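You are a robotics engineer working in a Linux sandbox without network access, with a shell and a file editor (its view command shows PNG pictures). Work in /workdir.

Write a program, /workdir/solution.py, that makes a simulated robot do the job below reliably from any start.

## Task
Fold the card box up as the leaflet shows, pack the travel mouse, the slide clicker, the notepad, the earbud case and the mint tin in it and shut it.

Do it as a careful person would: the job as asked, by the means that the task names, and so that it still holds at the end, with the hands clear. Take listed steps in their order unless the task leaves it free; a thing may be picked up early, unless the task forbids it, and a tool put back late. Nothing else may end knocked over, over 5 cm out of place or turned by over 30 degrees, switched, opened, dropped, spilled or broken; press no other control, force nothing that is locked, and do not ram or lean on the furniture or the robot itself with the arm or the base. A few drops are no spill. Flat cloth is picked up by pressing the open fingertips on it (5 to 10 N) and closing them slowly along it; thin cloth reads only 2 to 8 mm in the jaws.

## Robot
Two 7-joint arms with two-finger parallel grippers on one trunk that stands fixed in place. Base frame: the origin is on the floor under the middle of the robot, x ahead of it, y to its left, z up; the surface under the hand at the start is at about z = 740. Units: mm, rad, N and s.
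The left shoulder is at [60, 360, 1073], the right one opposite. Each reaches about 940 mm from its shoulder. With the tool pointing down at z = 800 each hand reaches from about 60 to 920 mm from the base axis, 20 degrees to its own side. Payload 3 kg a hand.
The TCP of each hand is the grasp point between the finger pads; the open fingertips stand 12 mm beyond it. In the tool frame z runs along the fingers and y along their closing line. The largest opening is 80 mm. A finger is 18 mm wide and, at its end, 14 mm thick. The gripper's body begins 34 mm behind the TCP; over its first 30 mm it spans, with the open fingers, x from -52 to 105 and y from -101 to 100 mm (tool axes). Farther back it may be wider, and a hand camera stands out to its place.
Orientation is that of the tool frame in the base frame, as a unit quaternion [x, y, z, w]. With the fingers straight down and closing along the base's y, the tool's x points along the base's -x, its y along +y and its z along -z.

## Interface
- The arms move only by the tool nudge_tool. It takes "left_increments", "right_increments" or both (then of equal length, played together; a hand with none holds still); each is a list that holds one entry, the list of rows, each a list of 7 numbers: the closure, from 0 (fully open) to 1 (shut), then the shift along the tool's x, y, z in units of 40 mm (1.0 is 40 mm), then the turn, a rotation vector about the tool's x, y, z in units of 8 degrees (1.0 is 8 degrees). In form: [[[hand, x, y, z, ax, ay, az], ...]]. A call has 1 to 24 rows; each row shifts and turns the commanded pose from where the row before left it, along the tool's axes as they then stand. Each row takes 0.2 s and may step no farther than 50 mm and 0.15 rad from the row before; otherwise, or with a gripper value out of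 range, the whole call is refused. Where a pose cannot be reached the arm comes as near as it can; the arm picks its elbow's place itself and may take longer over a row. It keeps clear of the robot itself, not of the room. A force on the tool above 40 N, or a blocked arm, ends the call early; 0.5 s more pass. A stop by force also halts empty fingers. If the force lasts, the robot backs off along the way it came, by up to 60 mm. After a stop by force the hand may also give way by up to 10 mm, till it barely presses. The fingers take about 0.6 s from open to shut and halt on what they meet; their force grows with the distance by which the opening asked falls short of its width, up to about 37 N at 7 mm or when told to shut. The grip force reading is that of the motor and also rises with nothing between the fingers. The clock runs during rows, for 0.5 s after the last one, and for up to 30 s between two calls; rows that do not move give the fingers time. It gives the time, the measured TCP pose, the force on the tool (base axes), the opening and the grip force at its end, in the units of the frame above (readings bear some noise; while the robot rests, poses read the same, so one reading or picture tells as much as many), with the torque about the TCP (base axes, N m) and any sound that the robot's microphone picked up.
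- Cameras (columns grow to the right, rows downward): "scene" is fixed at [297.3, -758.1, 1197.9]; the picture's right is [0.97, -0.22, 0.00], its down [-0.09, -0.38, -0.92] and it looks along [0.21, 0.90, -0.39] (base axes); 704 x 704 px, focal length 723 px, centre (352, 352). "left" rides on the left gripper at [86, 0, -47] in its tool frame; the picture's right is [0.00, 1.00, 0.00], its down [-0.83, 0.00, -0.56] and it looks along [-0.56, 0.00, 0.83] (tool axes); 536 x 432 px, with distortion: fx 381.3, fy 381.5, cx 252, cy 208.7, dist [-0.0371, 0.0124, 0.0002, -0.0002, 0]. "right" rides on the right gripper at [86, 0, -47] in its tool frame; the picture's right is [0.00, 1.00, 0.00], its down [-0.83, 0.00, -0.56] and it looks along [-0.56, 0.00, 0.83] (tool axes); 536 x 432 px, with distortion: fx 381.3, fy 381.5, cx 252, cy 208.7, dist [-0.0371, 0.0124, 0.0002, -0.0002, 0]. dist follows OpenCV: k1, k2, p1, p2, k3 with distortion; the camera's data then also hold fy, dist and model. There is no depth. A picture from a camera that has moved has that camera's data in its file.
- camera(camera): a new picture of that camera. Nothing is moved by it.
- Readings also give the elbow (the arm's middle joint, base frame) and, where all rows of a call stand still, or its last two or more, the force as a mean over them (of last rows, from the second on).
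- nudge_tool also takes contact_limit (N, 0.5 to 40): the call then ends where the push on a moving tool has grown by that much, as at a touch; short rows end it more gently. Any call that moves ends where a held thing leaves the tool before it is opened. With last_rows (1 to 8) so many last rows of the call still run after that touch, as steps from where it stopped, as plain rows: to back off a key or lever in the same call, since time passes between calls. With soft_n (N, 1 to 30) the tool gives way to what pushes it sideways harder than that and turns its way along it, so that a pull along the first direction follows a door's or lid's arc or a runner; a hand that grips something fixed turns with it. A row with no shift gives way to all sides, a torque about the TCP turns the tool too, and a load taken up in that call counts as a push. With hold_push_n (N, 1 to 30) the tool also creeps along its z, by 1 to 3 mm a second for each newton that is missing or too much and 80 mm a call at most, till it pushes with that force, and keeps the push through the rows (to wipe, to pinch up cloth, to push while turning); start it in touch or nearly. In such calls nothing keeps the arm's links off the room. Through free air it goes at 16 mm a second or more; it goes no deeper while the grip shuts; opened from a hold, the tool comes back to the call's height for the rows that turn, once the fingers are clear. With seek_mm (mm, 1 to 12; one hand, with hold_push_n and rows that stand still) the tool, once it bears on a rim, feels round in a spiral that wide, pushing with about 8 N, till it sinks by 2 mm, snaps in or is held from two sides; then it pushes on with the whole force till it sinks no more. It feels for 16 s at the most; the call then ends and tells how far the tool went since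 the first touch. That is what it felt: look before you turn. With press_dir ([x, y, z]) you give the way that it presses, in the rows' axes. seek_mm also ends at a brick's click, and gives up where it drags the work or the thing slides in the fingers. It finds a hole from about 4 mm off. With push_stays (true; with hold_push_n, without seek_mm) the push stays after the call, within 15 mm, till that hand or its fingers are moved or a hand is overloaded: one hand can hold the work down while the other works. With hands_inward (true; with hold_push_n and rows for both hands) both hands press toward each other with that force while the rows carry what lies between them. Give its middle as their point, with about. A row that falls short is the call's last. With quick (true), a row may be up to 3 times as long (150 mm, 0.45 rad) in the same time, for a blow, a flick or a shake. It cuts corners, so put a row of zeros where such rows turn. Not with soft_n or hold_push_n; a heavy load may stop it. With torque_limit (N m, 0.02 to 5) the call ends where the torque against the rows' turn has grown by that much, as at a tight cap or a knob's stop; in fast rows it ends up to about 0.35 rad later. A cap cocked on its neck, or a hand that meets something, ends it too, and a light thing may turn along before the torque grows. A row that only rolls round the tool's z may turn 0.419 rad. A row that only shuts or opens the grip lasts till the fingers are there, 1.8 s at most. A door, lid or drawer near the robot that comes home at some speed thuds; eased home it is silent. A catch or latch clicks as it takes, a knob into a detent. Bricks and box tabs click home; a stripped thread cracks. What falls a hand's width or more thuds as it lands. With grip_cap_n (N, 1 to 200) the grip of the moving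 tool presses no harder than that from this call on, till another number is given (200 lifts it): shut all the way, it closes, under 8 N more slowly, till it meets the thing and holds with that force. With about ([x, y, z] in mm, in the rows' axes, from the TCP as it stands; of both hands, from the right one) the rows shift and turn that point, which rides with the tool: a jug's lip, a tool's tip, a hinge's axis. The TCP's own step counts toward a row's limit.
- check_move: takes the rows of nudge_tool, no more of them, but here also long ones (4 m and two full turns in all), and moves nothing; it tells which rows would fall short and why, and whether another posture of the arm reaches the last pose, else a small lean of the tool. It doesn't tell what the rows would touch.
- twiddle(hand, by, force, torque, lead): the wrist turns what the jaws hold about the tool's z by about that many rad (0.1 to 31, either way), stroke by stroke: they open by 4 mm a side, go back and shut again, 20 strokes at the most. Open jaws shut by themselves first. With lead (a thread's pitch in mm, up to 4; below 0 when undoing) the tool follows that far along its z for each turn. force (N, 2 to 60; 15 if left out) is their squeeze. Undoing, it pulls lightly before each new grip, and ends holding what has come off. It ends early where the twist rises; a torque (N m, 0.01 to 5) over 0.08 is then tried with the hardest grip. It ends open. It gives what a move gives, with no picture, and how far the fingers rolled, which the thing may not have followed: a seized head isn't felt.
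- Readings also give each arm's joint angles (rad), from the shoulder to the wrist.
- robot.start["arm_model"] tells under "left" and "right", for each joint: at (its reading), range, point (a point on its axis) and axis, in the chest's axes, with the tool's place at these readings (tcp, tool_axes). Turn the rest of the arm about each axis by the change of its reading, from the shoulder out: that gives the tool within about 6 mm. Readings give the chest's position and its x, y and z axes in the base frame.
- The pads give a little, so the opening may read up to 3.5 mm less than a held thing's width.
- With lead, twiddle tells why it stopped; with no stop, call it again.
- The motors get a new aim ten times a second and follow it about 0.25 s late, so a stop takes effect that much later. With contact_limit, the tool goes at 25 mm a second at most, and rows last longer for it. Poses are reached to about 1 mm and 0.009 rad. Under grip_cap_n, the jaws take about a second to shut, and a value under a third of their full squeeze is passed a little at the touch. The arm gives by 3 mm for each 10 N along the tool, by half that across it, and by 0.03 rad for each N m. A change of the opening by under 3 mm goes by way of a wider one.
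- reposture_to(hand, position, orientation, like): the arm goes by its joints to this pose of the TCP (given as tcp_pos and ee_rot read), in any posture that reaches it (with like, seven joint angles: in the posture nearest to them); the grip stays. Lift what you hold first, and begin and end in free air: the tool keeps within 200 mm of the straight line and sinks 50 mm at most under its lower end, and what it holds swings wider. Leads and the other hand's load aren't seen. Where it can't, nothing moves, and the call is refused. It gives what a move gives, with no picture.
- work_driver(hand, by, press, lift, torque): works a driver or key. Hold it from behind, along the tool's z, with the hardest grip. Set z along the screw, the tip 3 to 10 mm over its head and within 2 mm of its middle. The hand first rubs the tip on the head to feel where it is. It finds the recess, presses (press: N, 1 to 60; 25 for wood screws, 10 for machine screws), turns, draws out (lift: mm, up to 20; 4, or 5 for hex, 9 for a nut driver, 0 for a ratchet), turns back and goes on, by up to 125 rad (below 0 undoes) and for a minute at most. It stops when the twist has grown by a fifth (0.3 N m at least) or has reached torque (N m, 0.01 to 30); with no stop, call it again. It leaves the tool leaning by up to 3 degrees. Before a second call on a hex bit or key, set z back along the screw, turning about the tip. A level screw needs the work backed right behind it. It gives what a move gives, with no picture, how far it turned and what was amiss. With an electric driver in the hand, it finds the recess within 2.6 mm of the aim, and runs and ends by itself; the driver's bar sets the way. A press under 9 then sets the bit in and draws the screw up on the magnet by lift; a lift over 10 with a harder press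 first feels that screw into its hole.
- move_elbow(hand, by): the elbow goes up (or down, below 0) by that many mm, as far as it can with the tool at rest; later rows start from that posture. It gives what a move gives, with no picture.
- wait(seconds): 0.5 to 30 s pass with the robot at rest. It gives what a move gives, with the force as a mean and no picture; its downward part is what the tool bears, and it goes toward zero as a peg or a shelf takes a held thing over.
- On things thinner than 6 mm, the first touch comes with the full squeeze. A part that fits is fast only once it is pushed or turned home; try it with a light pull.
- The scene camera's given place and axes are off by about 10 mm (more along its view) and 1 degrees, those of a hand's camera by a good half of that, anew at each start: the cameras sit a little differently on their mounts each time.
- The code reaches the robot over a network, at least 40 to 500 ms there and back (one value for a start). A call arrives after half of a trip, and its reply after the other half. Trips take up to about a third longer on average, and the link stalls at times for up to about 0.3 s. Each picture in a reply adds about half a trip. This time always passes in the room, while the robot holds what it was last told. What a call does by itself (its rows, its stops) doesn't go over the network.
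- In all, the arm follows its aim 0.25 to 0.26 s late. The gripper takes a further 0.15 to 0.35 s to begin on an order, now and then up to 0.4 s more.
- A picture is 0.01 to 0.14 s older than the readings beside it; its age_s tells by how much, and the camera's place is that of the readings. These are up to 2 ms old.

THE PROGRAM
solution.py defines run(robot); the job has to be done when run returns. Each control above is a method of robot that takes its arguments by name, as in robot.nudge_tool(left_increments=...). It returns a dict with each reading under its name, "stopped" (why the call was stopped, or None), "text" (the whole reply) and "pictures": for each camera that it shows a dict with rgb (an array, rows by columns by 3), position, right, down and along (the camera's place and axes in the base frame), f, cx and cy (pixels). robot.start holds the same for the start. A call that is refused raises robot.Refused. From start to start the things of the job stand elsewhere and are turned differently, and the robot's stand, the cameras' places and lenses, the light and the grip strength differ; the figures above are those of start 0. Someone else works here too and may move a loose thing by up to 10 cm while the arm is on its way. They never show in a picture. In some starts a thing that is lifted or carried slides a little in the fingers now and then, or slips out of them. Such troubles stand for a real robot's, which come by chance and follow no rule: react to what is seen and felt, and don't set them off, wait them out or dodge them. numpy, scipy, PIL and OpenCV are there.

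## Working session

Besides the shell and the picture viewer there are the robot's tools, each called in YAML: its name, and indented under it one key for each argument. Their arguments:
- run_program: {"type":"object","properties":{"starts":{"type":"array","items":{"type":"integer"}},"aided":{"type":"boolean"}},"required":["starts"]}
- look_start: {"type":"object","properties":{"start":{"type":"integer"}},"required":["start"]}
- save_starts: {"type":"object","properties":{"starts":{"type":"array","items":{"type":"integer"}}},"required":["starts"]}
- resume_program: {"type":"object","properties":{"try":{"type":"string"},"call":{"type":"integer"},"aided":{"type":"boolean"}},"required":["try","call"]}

Start 0 reads:
t: 0.0
left_tcp_pos: [571.9, 188.5, 1031.8]
left_ee_rot: [0.0, 1.0, 0.0, 0.0]
left_ft_force: [0.8, -0.4, 0.1]
left_wrist_torque: [0.0, 0.0, 0.04]
left_finger_gap: 80.1
left_grip_force: 0.1
left_joint angles: [0.243, 0.019, 0.08, 2.152, -0.002, 0.97, 0.325]
left_elbow: [143.8, 329.5, 1387.0]
right_tcp_pos: [628.4, -283.1, 1070.9]
right_ee_rot: [0.0, 1.0, 0.0, 0.0]
right_ft_force: [-0.9, -0.1, -1.2]
right_wrist_torque: [-0.01, 0.0, -0.03]
right_finger_gap: 80.0
right_grip_force: 0.0
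right_joint angles: [0.094, 0.079, 0.04, 1.972, -0.003, 1.091, 0.136]
right_elbow: [164.3, -345.5, 1382.0]
chest position: [-0.0, 0.0, 1073.0]
chest axes: [[1.0, 0.0, 0.0], [0.0, 1.0, 0.0], [0.0, 0.0, 1.0]]
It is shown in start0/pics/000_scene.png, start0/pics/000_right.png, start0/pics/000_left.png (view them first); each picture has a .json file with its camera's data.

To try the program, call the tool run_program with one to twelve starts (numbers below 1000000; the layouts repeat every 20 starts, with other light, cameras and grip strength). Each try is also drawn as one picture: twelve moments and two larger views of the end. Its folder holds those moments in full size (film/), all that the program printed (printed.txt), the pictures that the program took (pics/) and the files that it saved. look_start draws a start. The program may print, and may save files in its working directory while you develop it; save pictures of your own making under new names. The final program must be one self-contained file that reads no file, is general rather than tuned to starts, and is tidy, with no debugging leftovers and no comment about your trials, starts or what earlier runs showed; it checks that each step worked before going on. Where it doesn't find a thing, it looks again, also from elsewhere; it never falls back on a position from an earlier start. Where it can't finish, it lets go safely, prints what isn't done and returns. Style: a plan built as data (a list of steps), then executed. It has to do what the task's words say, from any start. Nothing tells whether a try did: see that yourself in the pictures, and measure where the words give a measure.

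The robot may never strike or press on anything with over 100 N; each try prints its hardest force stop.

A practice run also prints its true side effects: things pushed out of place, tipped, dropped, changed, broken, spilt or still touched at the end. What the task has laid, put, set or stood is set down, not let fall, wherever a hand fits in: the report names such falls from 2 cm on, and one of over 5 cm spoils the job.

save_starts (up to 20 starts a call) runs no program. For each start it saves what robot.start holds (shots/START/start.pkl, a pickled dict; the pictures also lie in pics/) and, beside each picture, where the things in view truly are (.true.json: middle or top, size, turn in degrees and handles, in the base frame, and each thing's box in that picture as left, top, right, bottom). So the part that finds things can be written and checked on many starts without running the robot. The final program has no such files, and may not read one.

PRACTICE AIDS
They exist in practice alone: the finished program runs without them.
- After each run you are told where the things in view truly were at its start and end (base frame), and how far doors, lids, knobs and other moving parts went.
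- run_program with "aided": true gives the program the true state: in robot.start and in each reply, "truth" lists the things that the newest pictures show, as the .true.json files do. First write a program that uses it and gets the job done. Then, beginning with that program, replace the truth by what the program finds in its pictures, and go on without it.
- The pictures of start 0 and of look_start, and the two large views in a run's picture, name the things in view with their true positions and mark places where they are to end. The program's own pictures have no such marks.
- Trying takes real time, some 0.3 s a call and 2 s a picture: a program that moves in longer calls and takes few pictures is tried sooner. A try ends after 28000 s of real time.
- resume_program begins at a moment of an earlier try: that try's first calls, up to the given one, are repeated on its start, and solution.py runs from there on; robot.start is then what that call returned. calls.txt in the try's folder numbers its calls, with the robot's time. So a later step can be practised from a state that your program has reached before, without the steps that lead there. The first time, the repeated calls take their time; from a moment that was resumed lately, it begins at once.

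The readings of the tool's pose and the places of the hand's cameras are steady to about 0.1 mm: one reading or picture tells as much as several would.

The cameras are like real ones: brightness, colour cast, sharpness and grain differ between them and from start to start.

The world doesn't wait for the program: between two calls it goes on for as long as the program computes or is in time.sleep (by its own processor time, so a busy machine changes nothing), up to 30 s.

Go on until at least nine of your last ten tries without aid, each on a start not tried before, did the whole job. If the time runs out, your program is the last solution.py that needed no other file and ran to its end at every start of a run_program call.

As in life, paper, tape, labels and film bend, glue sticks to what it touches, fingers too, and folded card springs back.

```bash
cd /workdir; ls -laR . | head -60; nproc; free -g; python3 -c "import sys, cv2, scipy, numpy; print(sys.version, cv2.__version__, scipy.__version__, numpy.__version__)"
```

```text
.:
total 16
drwxr-xr-x  4 agent agent 4096 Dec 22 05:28 .
drwxr-xr-x 22 root  root  4096 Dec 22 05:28 ..
drwxr-xr-x  2 agent agent 4096 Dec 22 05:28 pics
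drwxr-xr-x  3 agent agent 4096 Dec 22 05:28 start0

./pics:
total 8
drwxr-xr-x 2 agent agent 4096 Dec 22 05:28 .
drwxr-xr-x 4 agent agent 4096 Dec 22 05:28 ..

./start0:
total 12
drwxr-xr-x 3 agent agent 4096 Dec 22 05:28 .
drwxr-xr-x 4 agent agent 4096 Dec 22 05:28 ..
drwxr-xr-x 2 agent agent 4096 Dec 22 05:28 pics

./start0/pics:
total 1124
drwxr-xr-x 2 agent agent   4096 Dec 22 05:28 .
drwxr-xr-x 3 agent agent   4096 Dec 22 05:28 ..
-rw-r--r-- 1 agent agent    274 Jan  1  1970 000_left.json
-rw-r--r-- 1 agent agent 275587 Jan  1  1970 000_left.png
-rw-r--r-- 1 agent agent    270 Jan  1  1970 000_right.json
-rw-r--r-- 1 agent agent 226110 Jan  1  1970 000_right.png
-rw-r--r-- 1 agent agent    197 Jan  1  1970 000_scene.json
-rw-r--r-- 1 agent agent 621147 Jan  1  1970 000_scene.png
2
               total        used        free      shared  buff/cache   available
Mem:               3           0           3           0           0           3
Swap:              0           0           0
3.13.15 (main, Aug  5 2026, 12:25:43) [GCC 15.3.0] 4.12.0 1.16.1 2.3.5
```

View /workdir/start0/pics/000_scene.png

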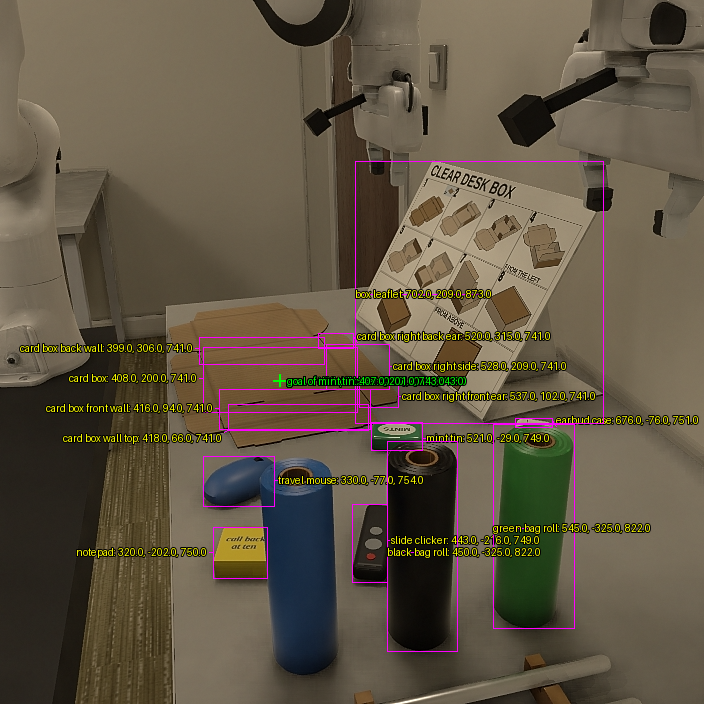

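View /workdir/start0/pics/000_right.png

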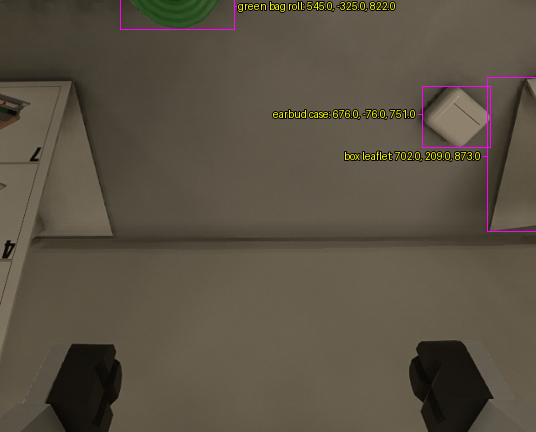

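View /workdir/start0/pics/000_left.png

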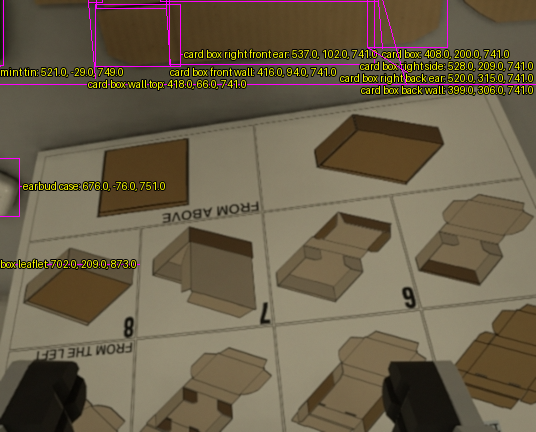

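save_starts:
  starts: [0,1,2,3,4,5,6,7,8,9,10,11,12,13,14,15,16,17,18,19]

```text
shots/0: start.pkl, pics/000_scene.true.json, pics/000_right.true.json, pics/000_left.true.json
shots/1: start.pkl, pics/000_scene.true.json, pics/000_right.true.json, pics/000_left.true.json
shots/2: start.pkl, pics/000_scene.true.json, pics/000_right.true.json, pics/000_left.true.json
shots/3: start.pkl, pics/000_scene.true.json, pics/000_right.true.json, pics/000_left.true.json
shots/4: start.pkl, pics/000_scene.true.json, pics/000_right.true.json, pics/000_left.true.json
shots/5: start.pkl, pics/000_scene.true.json, pics/000_right.true.json, pics/000_left.true.json
shots/6: start.pkl, pics/000_scene.true.json, pics/000_right.true.json, pics/000_left.true.json
shots/7: start.pkl, pics/000_scene.true.json, pics/000_right.true.json, pics/000_left.true.json
shots/8: start.pkl, pics/000_scene.true.json, pics/000_right.true.json, pics/000_left.true.json
shots/9: start.pkl, pics/000_scene.true.json, pics/000_right.true.json, pics/000_left.true.json
shots/10: start.pkl, pics/000_scene.true.json, pics/000_right.true.json, pics/000_left.true.json
shots/11: start.pkl, pics/000_scene.true.json, pics/000_right.true.json, pics/000_left.true.json
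shots/12: start.pkl, pics/000_scene.true.json, pics/000_right.true.json, pics/000_left.true.json
shots/13: start.pkl, pics/000_scene.true.json, pics/000_right.true.json, pics/000_left.true.json
shots/14: start.pkl, pics/000_scene.true.json, pics/000_right.true.json, pics/000_left.true.json
shots/15: start.pkl, pics/000_scene.true.json, pics/000_right.true.json, pics/000_left.true.json
shots/16: start.pkl, pics/000_scene.true.json, pics/000_right.true.json, pics/000_left.true.json
shots/17: start.pkl, pics/000_scene.true.json, pics/000_right.true.json, pics/000_left.true.json
shots/18: start.pkl, pics/000_scene.true.json, pics/000_right.true.json, pics/000_left.true.json
shots/19: start.pkl, pics/000_scene.true.json, pics/000_right.true.json, pics/000_left.true.json
```

```bash
cd /workdir; cat start0/pics/*.json; ls -R shots | head -30
```

```text
{"position": [486.2, 188.9, 1079.8], "right": [-0.0006, 1.0, -0.0007], "down": [0.8269, 0.0009, 0.5625], "along": [0.5625, -0.0001, -0.8269], "f": 381.3, "cx": 252.0, "cy": 208.7, "fy": 381.5, "dist": [-0.0371, 0.0124, 0.0002, -0.0002, 0], "model": "radial", "age_s": 0.039}{"position": [542.0, -283.8, 1118.1], "right": [-0.001, 1.0, -0.0006], "down": [0.8268, 0.0012, 0.5626], "along": [0.5626, 0.0, -0.8268], "f": 381.3, "cx": 252.0, "cy": 208.7, "fy": 381.5, "dist": [-0.0371, 0.0124, 0.0002, -0.0002, 0], "model": "radial", "age_s": 0.038}{"position": [297.3, -758.1, 1197.9], "right": [0.9744, -0.2247, 0.0], "down": [-0.0881, -0.3821, -0.9199], "along": [0.2067, 0.8964, -0.3921], "f": 722.8, "cx": 352.0, "cy": 352.0, "age_s": 0.048}shots:
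0
1
10
11
12
13
14
15
16
17
18
19
2
3
4
5
6
7
8
9

shots/0:
pics
start.pkl

shots/0/pics:
000_left.json
000_left.png
000_left.true.json
```

```bash
cd /workdir; cat shots/0/pics/000_scene.true.json; echo; cat shots/0/pics/000_left.true.json; echo;  python3 -c "
import pickle
s=pickle.load(open('shots/0/start.pkl','rb'))
for k,v in s.items():
    if k!='pictures': print(k, v)
    else:
        for c,p in v.items(): print(c,{a:(b if a!='rgb' else b.shape) for a,b in p.items()})
"
```

```text
{"time_s": 0.0, "things": [{"name": "card box", "centre": [408.0, 200.0, 741.0], "size": [193.0, 163.0, 3.0], "yaw": 5.0, "tilt": 0, "foot_top_z": [740.0, 743.0], "box": [203, 347, 357, 412]}, {"name": "travel mouse", "centre": [330.0, -77.0, 754.0], "size": [54.0, 89.0, 28.0], "yaw": -62.0, "tilt": 0, "foot_top_z": [740.0, 768.0], "box": [203, 456, 274, 506]}, {"name": "card box inside", "top": [407.0, 201.0, 743.0], "size": [166.0, 126.0], "yaw": 5.0}, {"name": "slide clicker", "centre": [443.0, -216.0, 749.0], "size": [32.0, 100.0, 18.0], "yaw": 157.0, "tilt": 0, "foot_top_z": [740.0, 758.0], "box": [352, 504, 387, 582]}, {"name": "notepad", "centre": [320.0, -202.0, 750.0], "size": [50.0, 50.0, 20.0], "yaw": -15.0, "tilt": 0, "foot_top_z": [740.0, 760.0], "box": [213, 527, 267, 578]}, {"name": "earbud case", "centre": [676.0, -76.0, 751.0], "size": [56.0, 44.0, 22.0], "yaw": 56.0, "tilt": 0, "foot_top_z": [740.0, 762.0], "box": [515, 418, 552, 427]}, {"name": "mint tin", "centre": [521.0, -29.0, 749.0], "size": [60.0, 42.0, 19.0], "yaw": 162.0, "tilt": 0, "foot_top_z": [740.0, 759.0], "box": [371, 422, 422, 450]}, {"name": "box leaflet", "centre": [702.0, 209.0, 873.0], "size": [420.0, 193.0, 265.0], "yaw": -81.0, "tilt": 0, "foot_top_z": [740.0, 1005.0], "box": [355, 161, 603, 423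]}, {"name": "green bag roll", "centre": [545.0, -325.0, 822.0], "size": [52.0, 52.0, 164.0], "yaw": -90.0, "tilt": 0, "foot_top_z": [740.0, 904.0], "box": [493, 424, 574, 628]}, {"name": "card box right side", "centre": [528.0, 209.0, 741.0], "moves": "turns", "axis": [0.08, -1.0, 0.0], "pivot": [504.0, 207.0, 741.0], "now": 0.0, "shut_open": [90.0, 0.0], "box": [326, 344, 389, 389]}, {"name": "card box right front ear", "centre": [537.0, 102.0, 741.0], "handles": [[534.0, 79.0, 741.0]], "moves": "turns", "axis": [-1.0, -0.08, 0.0], "pivot": [535.0, 131.0, 741.0], "now": -0.0, "shut_open": [90.0, 0.0], "box": [359, 383, 398, 407]}, {"name": "black bag roll", "centre": [450.0, -325.0, 822.0], "size": [52.0, 52.0, 164.0], "yaw": -90.0, "tilt": 0, "foot_top_z": [740.0, 904.0], "box": [387, 441, 457, 651]}, {"name": "card box right back ear", "centre": [520.0, 315.0, 741.0], "handles": [[514.0, 335.0, 741.0]], "moves": "turns", "axis": [1.0, 0.08, 0.0], "pivot": [523.0, 287.0, 741.0], "now": 0.0, "shut_open": [90.0, 0.0], "box": [318, 333, 353, 348]}, {"name": "card box front wall", "centre": [416.0, 94.0, 741.0], "moves": "turns", "axis": [-1.0, -0.08, 0.0], "pivot": [414.0, 118.0, 741.0], "now": -0.0, "shut_open": [90.0, 0.0], "box": [219, 389, 370, 429]}, {"name": "card box wall top", "centre": [418.0, 66.0, 741.0], "moves": "turns", "axis": [-1.0, -0.08, 0.0], "pivot": [418.0, 69.0, 741.0], "now": -0.0, "shut_open": [90.0, 0.0], "box": [228, 404, 368, 430]}, {"name": "card box back wall", "centre": [399.0, 306.0, 741.0], "moves": "turns", "axis": [1.0, 0.08, 0.0], "pivot": [401.0, 281.0, 741.0], "now": -0.0, "shut_open": [90.0, 0.0], "box": [199, 337, 324, 364]}]}
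{"time_s": 0.0, "things": [{"name": "card box", "centre": [408.0, 200.0, 741.0], "size": [193.0, 163.0, 3.0], "yaw": 5.0, "tilt": 0, "foot_top_z": [740.0, 743.0], "box": [160, -26, 378, 1]}, {"name": "travel mouse", "centre": [330.0, -77.0, 754.0], "size": [54.0, 89.0, 28.0], "yaw": -62.0, "tilt": 0, "foot_top_z": [740.0, 768.0]}, {"name": "card box inside", "top": [407.0, 201.0, 743.0], "size": [166.0, 126.0], "yaw": 5.0}, {"name": "slide clicker", "centre": [443.0, -216.0, 749.0], "size": [32.0, 100.0, 18.0], "yaw": 157.0, "tilt": 0, "foot_top_z": [740.0, 758.0]}, {"name": "notepad", "centre": [320.0, -202.0, 750.0], "size": [50.0, 50.0, 20.0], "yaw": -15.0, "tilt": 0, "foot_top_z": [740.0, 760.0]}, {"name": "earbud case", "centre": [676.0, -76.0, 751.0], "size": [56.0, 44.0, 22.0], "yaw": 56.0, "tilt": 0, "foot_top_z": [740.0, 762.0], "box": [-37, 158, 19, 216]}, {"name": "mint tin", "centre": [521.0, -29.0, 749.0], "size": [60.0, 42.0, 19.0], "yaw": 162.0, "tilt": 0, "foot_top_z": [740.0, 759.0], "box": [-36, -24, 3, 65]}, {"name": "box leaflet", "centre": [702.0, 209.0, 873.0], "size": [420.0, 193.0, 265.0], "yaw": -81.0, "tilt": 0, "foot_top_z": [740.0, 1005.0], "box": [-12, 84, 540, 441]}, {"name": "green bag roll", "centre": [545.0, -325.0, 822.0], "size": [52.0, 52.0, 164.0], "yaw": -90.0, "tilt": 0, "foot_top_z": [740.0, 904.0]}, {"name": "card box right side", "centre": [528.0, 209.0, 741.0], "moves": "turns", "axis": [0.08, -1.0, 0.0], "pivot": [504.0, 207.0, 741.0], "now": 0.0, "shut_open": [90.0, 0.0], "box": [169, -20, 374, 64]}, {"name": "card box right front ear", "centre": [537.0, 102.0, 741.0], "handles": [[534.0, 79.0, 741.0]], "moves": "turns", "axis": [-1.0, -0.08, 0.0], "pivot": [535.0, 131.0, 741.0], "now": -0.0, "shut_open": [90.0, 0.0], "box": [95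, 4, 180, 66]}, {"name": "black bag roll", "centre": [450.0, -325.0, 822.0], "size": [52.0, 52.0, 164.0], "yaw": -90.0, "tilt": 0, "foot_top_z": [740.0, 904.0]}, {"name": "card box right back ear", "centre": [520.0, 315.0, 741.0], "handles": [[514.0, 335.0, 741.0]], "moves": "turns", "axis": [1.0, 0.08, 0.0], "pivot": [523.0, 287.0, 741.0], "now": 0.0, "shut_open": [90.0, 0.0], "box": [367, -21, 447, 47]}, {"name": "card box front wall", "centre": [416.0, 94.0, 741.0], "moves": "turns", "axis": [-1.0, -0.08, 0.0], "pivot": [414.0, 118.0, 741.0], "now": -0.0, "shut_open": [90.0, 0.0], "box": [96, -26, 166, 8]}, {"name": "card box wall top", "centre": [418.0, 66.0, 741.0], "moves": "turns", "axis": [-1.0, -0.08, 0.0], "pivot": [418.0, 69.0, 741.0], "now": -0.0, "shut_open": [90.0, 0.0], "box": [88, -25, 102, 2]}, {"name": "card box back wall", "centre": [399.0, 306.0, 741.0], "moves": "turns", "axis": [1.0, 0.08, 0.0], "pivot": [401.0, 281.0, 741.0], "now": -0.0, "shut_open": [90.0, 0.0], "box": [377, -25, 435, -19]}]}
stopped None
text t: 0.0
left_tcp_pos: [571.9, 188.5, 1031.8]
left_ee_rot: [0.0, 1.0, 0.0, 0.0]
left_ft_force: [0.8, -0.4, 0.1]
left_wrist_torque: [0.0, 0.0, 0.04]
left_finger_gap: 80.1
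left_grip_force: 0.1
left_joint angles: [0.243, 0.019, 0.08, 2.152, -0.002, 0.97, 0.325]
left_elbow: [143.8, 329.5, 1387.0]
right_tcp_pos: [628.4, -283.1, 1070.9]
right_ee_rot: [0.0, 1.0, 0.0, 0.0]
right_ft_force: [-0.9, -0.1, -1.2]
right_wrist_torque: [-0.01, 0.0, -0.03]
right_finger_gap: 80.0
right_grip_force: 0.0
right_joint angles: [0.094, 0.079, 0.04, 1.972, -0.003, 1.091, 0.136]
right_elbow: [164.3, -345.5, 1382.0]
chest position: [-0.0, 0.0, 1073.0]
chest axes: [[1.0, 0.0, 0.0], [0.0, 1.0, 0.0], [0.0, 0.0, 1.0]]
t 0.0
left_tcp_pos [571.9, 188.5, 1031.8]
left_ee_rot [0.0, 1.0, 0.0, 0.0]
left_ft_force [0.8, -0.4, 0.1]
left_wrist_torque [0.0, 0.0, 0.04]
left_finger_gap 80.1
left_grip_force 0.1
left_joint angles [0.243, 0.019, 0.08, 2.152, -0.002, 0.97, 0.325]
left_elbow [143.8, 329.5, 1387.0]
right_tcp_pos [628.4, -283.1, 1070.9]
right_ee_rot [0.0, 1.0, 0.0, 0.0]
right_ft_force [-0.9, -0.1, -1.2]
right_wrist_torque [-0.01, 0.0, -0.03]
right_finger_gap 80.0
right_grip_force 0.0
right_joint angles [0.094, 0.079, 0.04, 1.972, -0.003, 1.091, 0.136]
right_elbow [164.3, -345.5, 1382.0]
chest position [-0.0, 0.0, 1073.0]
chest axes [[1.0, 0.0, 0.0], [0.0, 1.0, 0.0], [0.0, 0.0, 1.0]]
scene {'position': array([ 297.3, -758.1, 1197.9]), 'right': array([ 0.9744, -0.2247,  0.    ]), 'down': array([-0.0881, -0.3821, -0.9199]), 'along': array([ 0.2067,  0.8964, -0.3921]), 'f': 722.8, 'cx': 352.0, 'cy': 352.0, 'age_s': 0.048, 'rgb': (704, 704, 3)}
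right {'position': array([ 542. , -283.8, 1118.1]), 'right': array([-1.e-03,  1.e+00, -6.e-04]), 'down': array([0.8268, 0.0012, 0.5626]), 'along': array([ 0.5626,  0.    , -0.8268]), 'f': 381.3, 'cx': 252.0, 'cy': 208.7, 'fy': 381.5, 'dist': array([-0.0371,  0.0124,  0.0002, -0.0002,  0.    ]), 'model': 'radial', 'age_s': 0.038, 'rgb': (432, 536, 3)}
left {'position': array([ 486.2,  188.9, 1079.8]), 'right': array([-6.e-04,  1.e+00, -7.e-04]), 'down': array([0.8269, 0.0009, 0.5625]), 'along': array([ 5.625e-01, -1.000e-04, -8.269e-01]), 'f': 381.3, 'cx': 252.0, 'cy': 208.7, 'fy': 381.5, 'dist': array([-0.0371,  0.0124,  0.0002, -0.0002,  0.    ]), 'model': 'radial', 'age_s': 0.039, 'rgb': (432, 536, 3)}
arm_model {'left': {'at': [0.24278, 0.0185, 0.08081, 2.15217, -0.00192, 0.97093, 0.32463], 'range': [[-2.86234, 2.86234], [-1.72788, 1.72788], [-2.86234, 2.86234], [0.10472, 3.03687], [-2.86234, 2.86234], [-0.57596, 3.12414], [-3.64774, 2.07694]], 'point': [[60.0, 360.0, 0.0], [60.0, 360.0, 0.0], [65.7, 358.6, 315.9], [143.9, 332.4, 314.4], [488.5, 216.6, 165.8], [488.5, 216.6, 165.8], [571.9, 188.5, 58.8]], 'axis': [[0.0, 0.0, -1.0], [0.2403, 0.9707, 0.0], [-0.0179, 0.0044, -0.9998], [0.3179, 0.9481, -0.0015], [-0.7823, 0.2632, 0.5645], [0.3189, 0.9478, 0.0], [-0.0001, 0.0, 1.0]], 'slides': [False, False, False, False, False, False, False], 'tcp': [571.9, 188.5, -41.2], 'tool_axes': [[-1.0, -0.0001, -0.0001], [-0.0001, 1.0, 0.0], [0.0001, 0.0, -1.0]]}, 'right': {'at': [0.0946, 0.07802, 0.04067, 1.97205, -0.00367, 1.09153, 0.13683], 'range': [[-2.86234, 2.86234], [-1.72788, 1.72788], [-2.86234, 2.86234], [0.10472, 3.03687], [-2.86234, 2.86234], [-0.57596, 3.12414], [-3.64774, 2.07694]], 'point': [[60.0, -360.0, 0.0], [60.0, -360.0, 0.0], [84.5, -357.7, 315.0], [166.0, -346.6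, 308.6], [541.3, -295.2, 204.8], [541.3, -295.2, 204.8], [628.5, -283.2, 97.8]], 'axis': [[0.0, 0.0, 1.0], [-0.0944, 0.9955, 0.0], [0.0775, 0.0074, 0.997], [-0.1347, 0.9909, 0.0032], [0.8791, 0.121, -0.461], [-0.1364, 0.9907, 0.0], [0.0001, 0.0, -1.0]], 'slides': [False, False, False, False, False, False, False], 'tcp': [628.5, -283.2, -2.2], 'tool_axes': [[-1.0, 0.0, -0.0001], [0.0, 1.0, 0.0], [0.0001, 0.0, -1.0]]}}
```

```bash
cd /workdir; python3 -c "
from PIL import Image
for g in range(2):
    W=Image.new('RGB',(4*500,3*500))
    for i in range(10):
        im=Image.open(f'shots/{g*10+i}/pics/000_scene.png').resize((500,500))
        W.paste(im,((i%4)*500,(i//4)*500))
    W.save(f'pics/sheet{g}.png')
"
```

```text
(no output)
```

View /workdir/pics/sheet0.png

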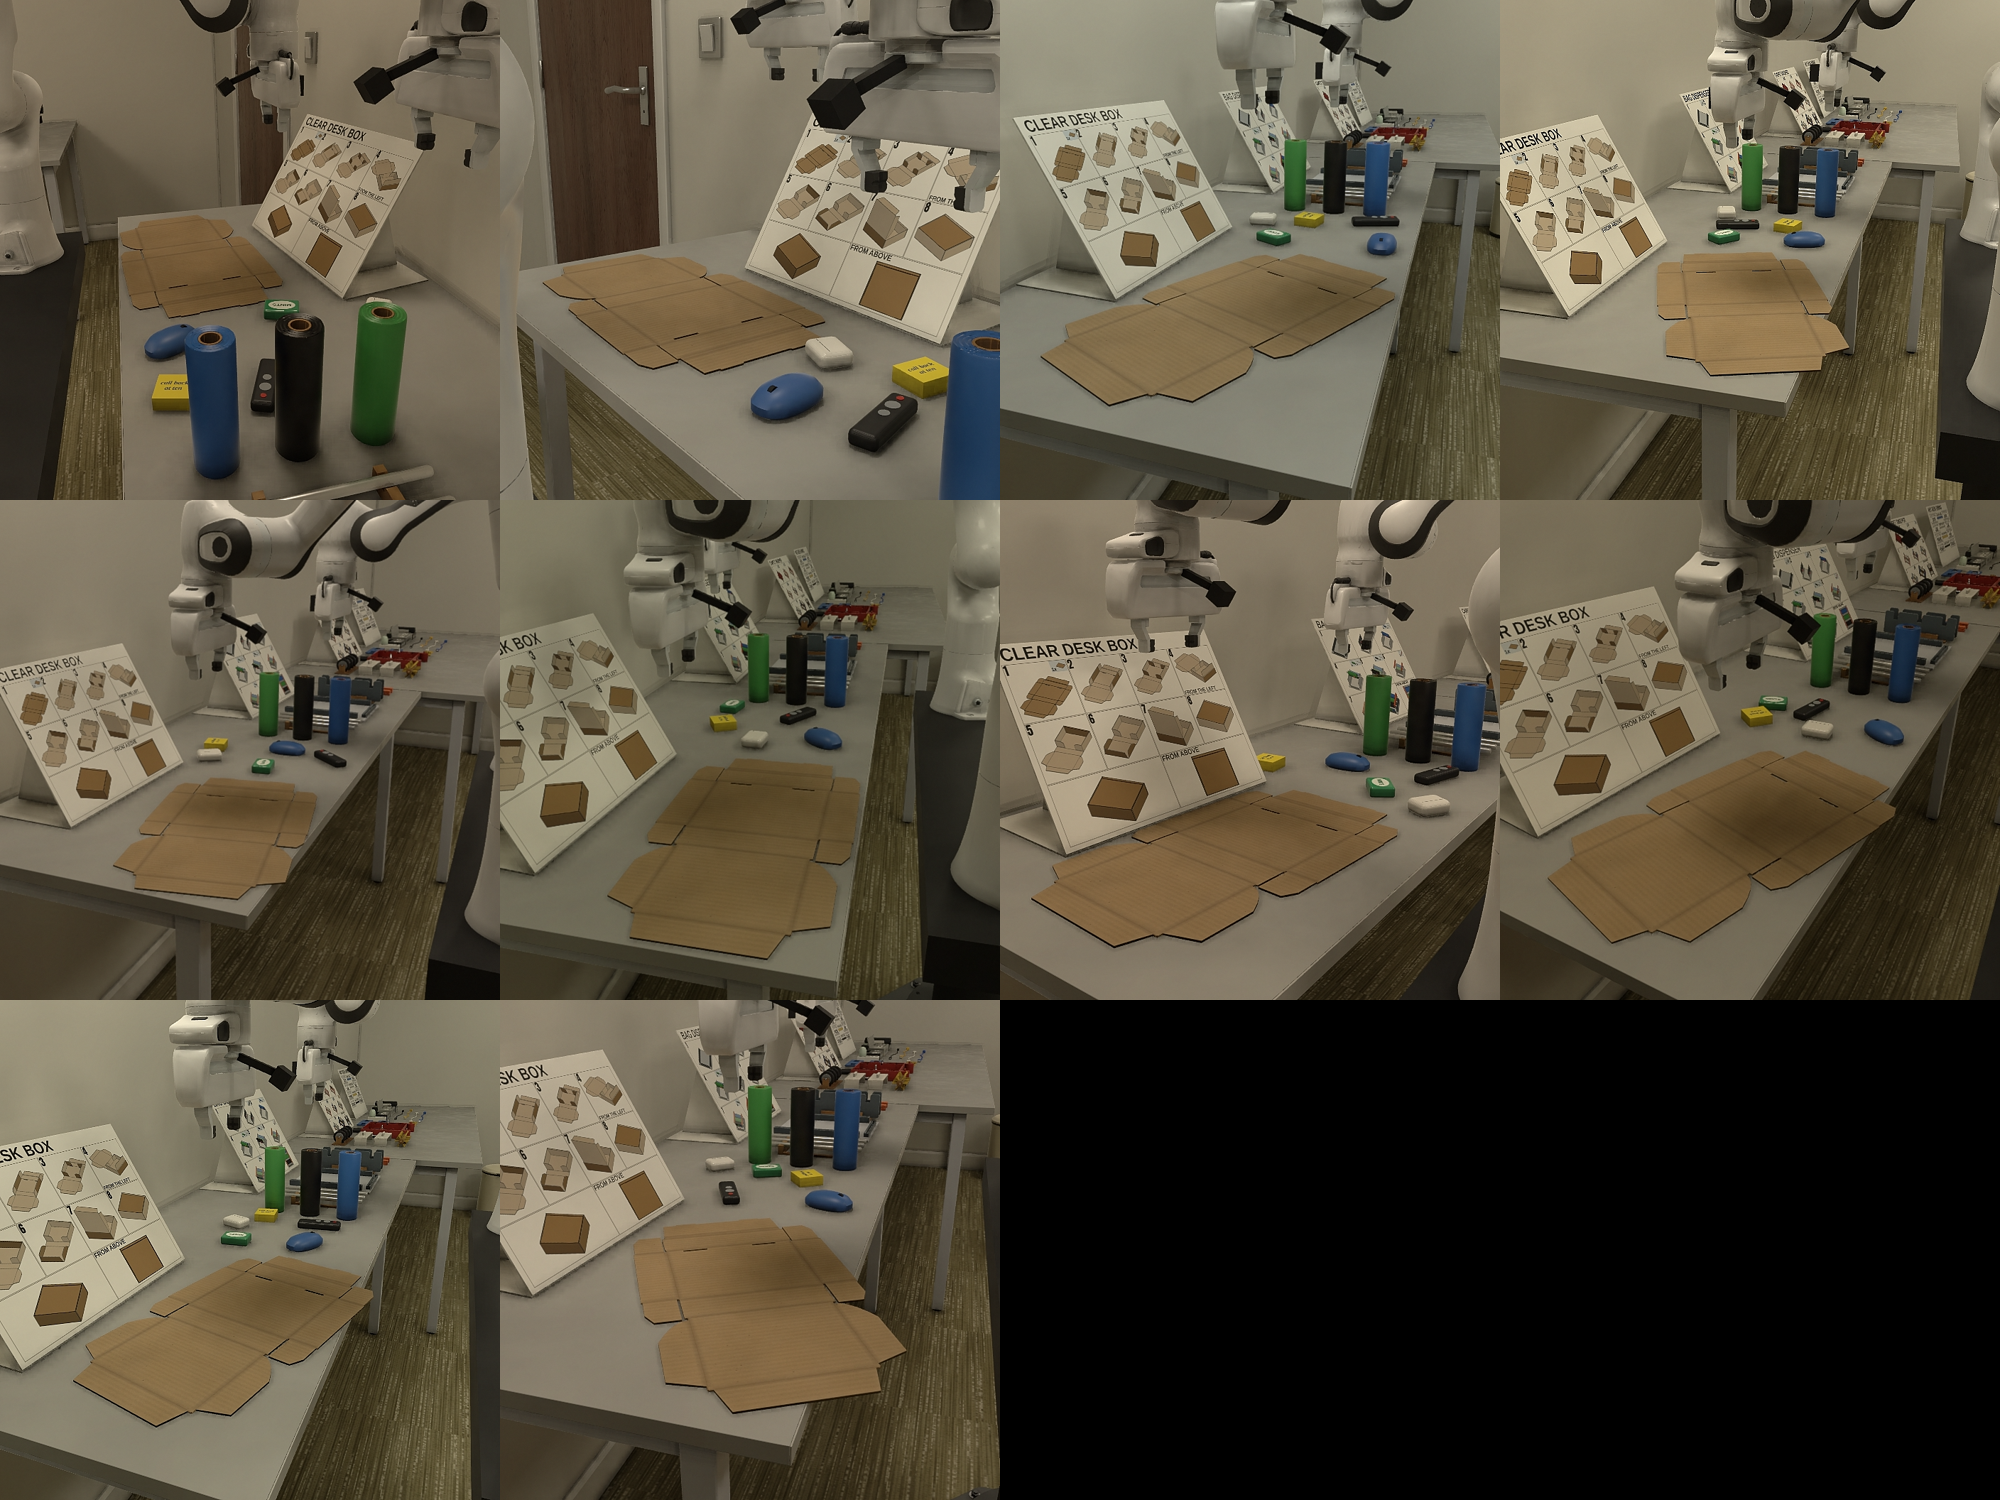

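View /workdir/pics/sheet1.png

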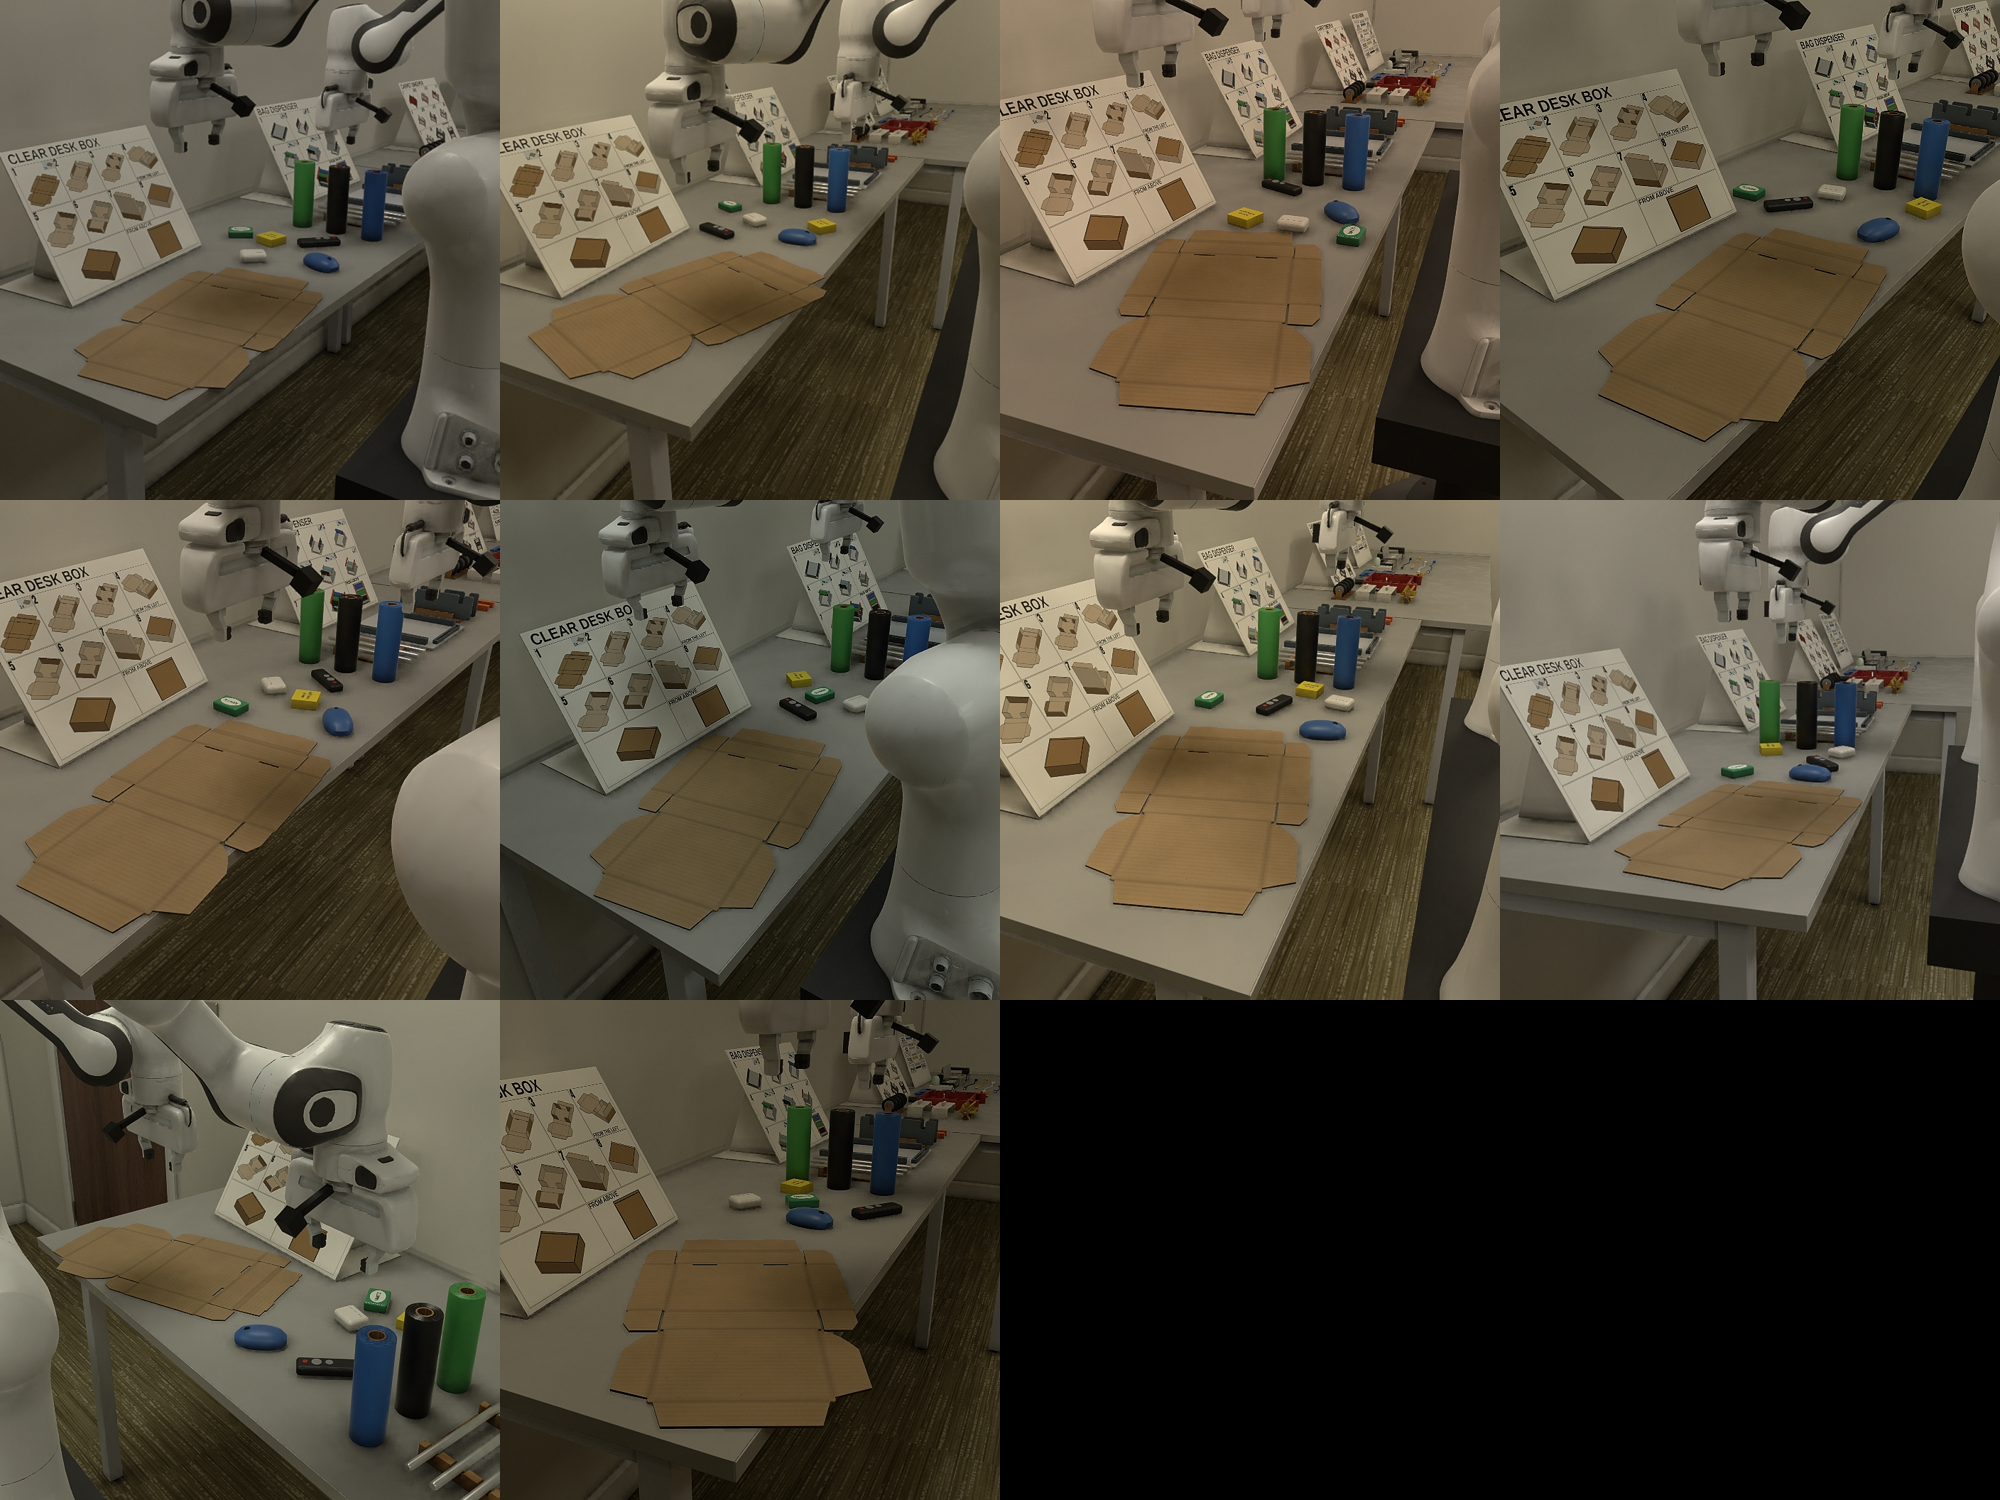

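```bash
cd /workdir; python3 -c "
import json,pickle
for i in range(20):
    t=json.load(open(f'shots/{i}/pics/000_scene.true.json'))['things']
    s=pickle.load(open(f'shots/{i}/start.pkl','rb'))
    print(i, 'cam',s['pictures']['scene']['position'], s['left_tcp_pos'], s['right_tcp_pos'], s['chest position'])
    print('   ', '; '.join(f\"{x['name'].replace('card box ','cb ')} {[int(v) for v in x['centre']]} {x.get('yaw')}\" + (str(x['size']) if i<0 or x['name'] in ('card box',) else '') for x in t if 'moves' not in x and 'centre' in x))
"
```

```text
0 cam [ 297.3 -758.1 1197.9] [571.9, 188.5, 1031.8] [628.4, -283.1, 1070.9] [-0.0, 0.0, 1073.0]
    card box [408, 200, 741] 5.0[193.0, 163.0, 3.0]; travel mouse [330, -77, 754] -62.0; slide clicker [443, -216, 749] 157.0; notepad [320, -202, 750] -15.0; earbud case [676, -76, 751] 56.0; mint tin [521, -29, 749] 162.0; box leaflet [702, 209, 873] -81.0; green bag roll [545, -325, 822] -90.0; black bag roll [450, -325, 822] -90.0
1 cam [ -10.4 -742.  1103. ] [663.5, 32.9, 1078.3] [432.0, -381.9, 999.5] [-0.1, -0.1, 1072.9]
    card box [503, 71, 741] -2.0[193.0, 163.0, 3.0]; travel mouse [437, -222, 754] 96.0; slide clicker [481, -319, 749] -73.0; notepad [589, -280, 750] -7.0; earbud case [548, -168, 751] 71.0; mint tin [671, -349, 749] -72.0; blue bag roll [405, -475, 822] -90.0; black bag roll [500, -475, 822] -90.0; green bag roll [595, -475, 822] -90.0; box leaflet [785, -15, 873] -90.0; rod [500, -564, 760] -90.0; rod [500, -604, 760] -90.0; rod rest [500, -605, 751] 0.0
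2 cam [ 346.8 1025.6 1077.4] [583.8, 307.8, 1034.8] [596.3, -274.5, 996.0] [-0.2, 0.1, 1073.2]
    card box [589, 266, 741] -25.0[193.0, 163.0, 3.0]; travel mouse [456, -20, 754] 1.0; slide clicker [491, -183, 749] 109.0; notepad [629, -151, 750] -101.0; earbud case [726, -125, 751] -173.0; mint tin [665, -5, 749] 152.0; black bag roll [600, -275, 822] -90.0; blue bag roll [505, -275, 822] -90.0; green bag roll [695, -275, 822] -90.0; rod [600, -364, 760] -90.0; rod [600, -404, 760] -90.0; rod rest [600, -405, 751] 0.0; rod [600, -444, 760] -90.0
3 cam [ 184.6 1241.5 1198.1] [526.3, 95.9, 1007.4] [430.5, -297.7, 1029.1] [0.1, -0.1, 1073.0]
    card box [519, 117, 741] 23.0[193.0, 163.0, 3.0]; travel mouse [457, -170, 754] -70.0; slide clicker [628, -242, 749] 111.0; notepad [514, -264, 750] 79.0; earbud case [683, -330, 751] -70.0; mint tin [629, -139, 749] 54.0; blue bag roll [455, -425, 822] -90.0; black bag roll [550, -425, 822] -90.0
4 cam [  90.6 1243.6 1203.4] [616.4, 135.4, 1005.7] [497.5, -290.6, 1033.9] [-0.1, -0.1, 1073.1]
    card box [561, 140, 741] 10.0[193.0, 163.0, 3.0]; travel mouse [594, -280, 754] -89.0; slide clicker [479, -246, 749] -133.0; notepad [767, -244, 750] -78.0; earbud case [742, -151, 751] 31.0; mint tin [600, -126, 749] 99.0; blue bag roll [505, -425, 822] -90.0; black bag roll [600, -425, 822] -90.0
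5 cam [ 217.3 1031.  1139.1] [523.8, 258.7, 973.0] [627.7, -302.8, 1019.5] [-0.1, 0.0, 1073.1]
    card box [403, 244, 741] 1.0[193.0, 163.0, 3.0]; travel mouse [349, -58, 754] -131.0; slide clicker [423, -198, 749] -30.0; notepad [573, -110, 750] 119.0; earbud case [481, -22, 751] -95.0; mint tin [587, -233, 749] -98.0; green bag roll [545, -325, 822] -90.0; box leaflet [723, 274, 873] -94.0; black bag roll [450, -325, 822] -90.0
6 cam [  -9.7  879.9 1075.8] [617.8, 216.8, 1008.0] [559.4, -243.1, 972.5] [-0.0, 0.1, 1073.0]
    card box [469, 188, 741] -5.0[193.0, 163.0, 3.0]; travel mouse [541, -193, 754] 93.0; slide clicker [371, -218, 749] 165.0; notepad [664, -99, 750] -86.0; earbud case [319, -42, 751] 59.0; mint tin [422, -87, 749] 124.0; green bag roll [545, -325, 822] -90.0; black bag roll [450, -325, 822] -90.0; box leaflet [714, 194, 873] -93.0; blue bag roll [355, -325, 822] -90.0; rod [450, -414, 760] -90.0
7 cam [ 142.9  851.3 1215.9] [524.8, 225.6, 973.7] [549.7, -310.3, 1021.1] [-0.0, -0.1, 1073.0]
    card box [496, 173, 741] -17.0[193.0, 163.0, 3.0]; travel mouse [425, -165, 754] -122.0; slide clicker [592, -202, 749] 170.0; notepad [673, -108, 750] 51.0; earbud case [539, -107, 751] -174.0; mint tin [678, -190, 749] -159.0; black bag roll [550, -375, 822] -90.0; blue bag roll [455, -375, 822] -90.0; green bag roll [645, -375, 822] -90.0
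8 cam [ 235.2  924.1 1131.3] [545.9, 212.0, 1034.1] [552.3, -343.4, 1027.4] [0.1, 0.1, 1072.8]
    card box [492, 181, 741] -15.0[193.0, 163.0, 3.0]; travel mouse [500, -95, 754] 150.0; slide clicker [500, -222, 749] 95.0; notepad [641, -249, 750] -172.0; earbud case [691, -174, 751] 160.0; mint tin [647, -69, 749] 6.0; black bag roll [550, -325, 822] -90.0; green bag roll [645, -325, 822] -90.0; blue bag roll [455, -325, 822] -90.0; rod [550, -413, 760] -90.0; rod [550, -453, 760] -90.0; rod rest [550, -455, 751] 0.0; rod [550, -493, 760] -90.0
9 cam [ 252.8 1029.4 1124.5] [498.1, 242.1, 1010.1] [514.4, -265.2, 1002.9] [-0.1, 0.1, 1072.9]
    card box [511, 232, 741] 30.0[193.0, 163.0, 3.0]; travel mouse [440, -66, 754] 73.0; slide clicker [630, -68, 749] 24.0; notepad [509, -196, 750] -55.0; earbud case [711, -244, 751] -139.0; mint tin [602, -227, 749] -158.0; black bag roll [550, -325, 822] -90.0; blue bag roll [455, -325, 822] -90.0; green bag roll [645, -325, 822] -90.0; rod [550, -414, 760] -90.0
10 cam [-116.1 1104.2 1217.5] [600.7, 179.0, 1037.3] [549.9, -274.7, 982.9] [-0.2, 0.1, 1072.8]
    card box [549, 168, 741] 8.0[193.0, 163.0, 3.0]; travel mouse [509, -123, 754] 71.0; slide clicker [582, -250, 749] 136.0; notepad [680, -200, 750] -14.0; earbud case [647, -71, 751] 41.0; mint tin [770, -204, 749] 34.0; blue bag roll [505, -375, 822] -90.0; black bag roll [600, -375, 822] -90.0; green bag roll [695, -375, 822] -90.0; rod [600, -463, 760] -90.0
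11 cam [ 124.8  850.8 1163.9] [545.3, 151.4, 979.2] [424.9, -303.8, 979.1] [-0.0, -0.1, 1073.0]
    card box [546, 91, 741] -22.0[193.0, 163.0, 3.0]; travel mouse [514, -208, 754] 92.0; slide clicker [704, -172, 749] 70.0; notepad [488, -303, 750] 145.0; earbud case [655, -278, 751] -31.0; mint tin [767, -359, 749] 153.0; blue bag roll [505, -475, 822] -90.0; black bag roll [600, -475, 822] -90.0
12 cam [ 105.1 1022.  1172.6] [530.3, 280.5, 1055.5] [532.1, -190.0, 1072.6] [-0.1, 0.0, 1073.2]
    card box [441, 241, 741] 15.0[193.0, 163.0, 3.0]; travel mouse [337, -82, 754] -136.0; slide clicker [500, -197, 749] -113.0; notepad [504, 13, 750] 161.0; earbud case [408, 13, 751] 2.0; mint tin [294, 25, 749] -91.0; green bag roll [545, -275, 822] -90.0; black bag roll [450, -275, 822] -90.0; blue bag roll [355, -275, 822] -90.0; box leaflet [719, 136, 873] -97.0
13 cam [  38.8  760.7 1227.1] [581.8, 102.1, 1071.5] [546.1, -394.3, 991.2] [0.1, -0.1, 1072.9]
    card box [496, 119, 741] 9.0[193.0, 163.0, 3.0]; travel mouse [451, -145, 754] 162.0; slide clicker [652, -142, 749] 141.0; notepad [425, -290, 750] -103.0; earbud case [611, -246, 751] 17.0; mint tin [754, -143, 749] 5.0; black bag roll [550, -375, 822] -90.0; blue bag roll [455, -375, 822] -90.0; green bag roll [645, -375, 822] -90.0; rod [550, -463, 760] -90.0; rod [550, -503, 760] -90.0; rod rest [550, -505, 751] 0.0; rod [550, -543, 760] -90.0
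14 cam [  66.7  649.4 1222.9] [532.8, 48.0, 996.4] [426.0, -290.7, 973.6] [-0.1, 0.1, 1072.8]
    card box [583, 60, 741] 7.0[193.0, 163.0, 3.0]; travel mouse [521, -212, 754] -141.0; slide clicker [639, -374, 749] 56.0; notepad [619, -259, 750] 112.0; earbud case [711, -278, 751] -41.0; mint tin [721, -149, 749] -3.0; blue bag roll [555, -475, 822] -90.0
15 cam [ -10.8  819.2 1276.5] [647.9, 153.8, 1022.5] [575.9, -380.0, 1029.2] [0.1, -0.2, 1073.2]
    card box [450, 193, 741] 10.0[193.0, 163.0, 3.0]; slide clicker [513, -99, 749] -111.0; notepad [592, -241, 750] -42.0; earbud case [409, -185, 751] -112.0; mint tin [505, -188, 749] 70.0; green bag roll [545, -375, 822] -90.0; box leaflet [718, 141, 873] -92.0; black bag roll [450, -375, 822] -90.0; blue bag roll [355, -375, 822] -90.0; rod [450, -464, 760] -90.0; rod [450, -504, 760] -90.0; rod rest [450, -505, 751] 0.0; rod [450, -544, 760] -90.0
16 cam [ 171.1  769.8 1173.3] [616.1, 39.4, 986.6] [434.3, -432.1, 1017.1] [0.0, -0.0, 1073.0]
    card box [500, 35, 741] 14.0[193.0, 163.0, 3.0]; travel mouse [384, -184, 754] 106.0; slide clicker [512, -279, 749] -16.0; notepad [465, -393, 750] 174.0; earbud case [385, -335, 751] -10.0; mint tin [651, -252, 749] 85.0; blue bag roll [405, -475, 822] -90.0; black bag roll [500, -475, 822] -90.0; box leaflet [785, 47, 873] -90.0; green bag roll [595, -475, 822] -90.0
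17 cam [ 139.  1275.7 1101.7] [498.8, 191.6, 1080.8] [529.6, -293.5, 1017.2] [-0.1, 0.1, 1073.0]
    card box [457, 159, 741] -7.0[193.0, 163.0, 3.0]; travel mouse [429, -83, 754] -99.0; slide clicker [423, -185, 749] -140.0; notepad [569, -290, 750] -67.0; earbud case [399, -297, 751] -124.0; mint tin [581, -70, 749] 57.0; black bag roll [500, -375, 822] -90.0; green bag roll [595, -375, 822] -90.0; blue bag roll [405, -375, 822] -90.0; rod [500, -464, 760] -90.0; rod [500, -504, 760] -90.0; rod rest [500, -505, 751] 0.0
18 cam [ -81.  -960.  1399.5] [534.8, 94.1, 985.6] [511.3, -399.7, 994.1] [-0.2, 0.2, 1073.0]
    card box [594, 66, 741] 23.0[193.0, 163.0, 3.0]; travel mouse [533, -205, 754] 46.0; slide clicker [564, -334, 749] 49.0; notepad [777, -332, 750] -76.0; earbud case [697, -255, 751] -102.0; mint tin [780, -240, 749] 33.0; blue bag roll [505, -475, 822] -90.0; black bag roll [600, -475, 822] -90.0; green bag roll [695, -475, 822] -90.0
19 cam [ 189.4  996.8 1101.5] [499.6, 232.9, 1043.4] [506.8, -185.9, 982.2] [-0.0, 0.1, 1073.0]
    card box [559, 243, 741] 26.0[193.0, 163.0, 3.0]; travel mouse [569, -60, 754] 80.0; slide clicker [474, -163, 749] -38.0; notepad [668, -252, 750] 77.0; earbud case [718, -104, 751] -127.0; mint tin [622, -161, 749] -145.0; blue bag roll [505, -325, 822] -90.0; black bag roll [600, -325, 822] -90.0; green bag roll [695, -325, 822] -90.0; rod [600, -413, 760] -90.0
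```

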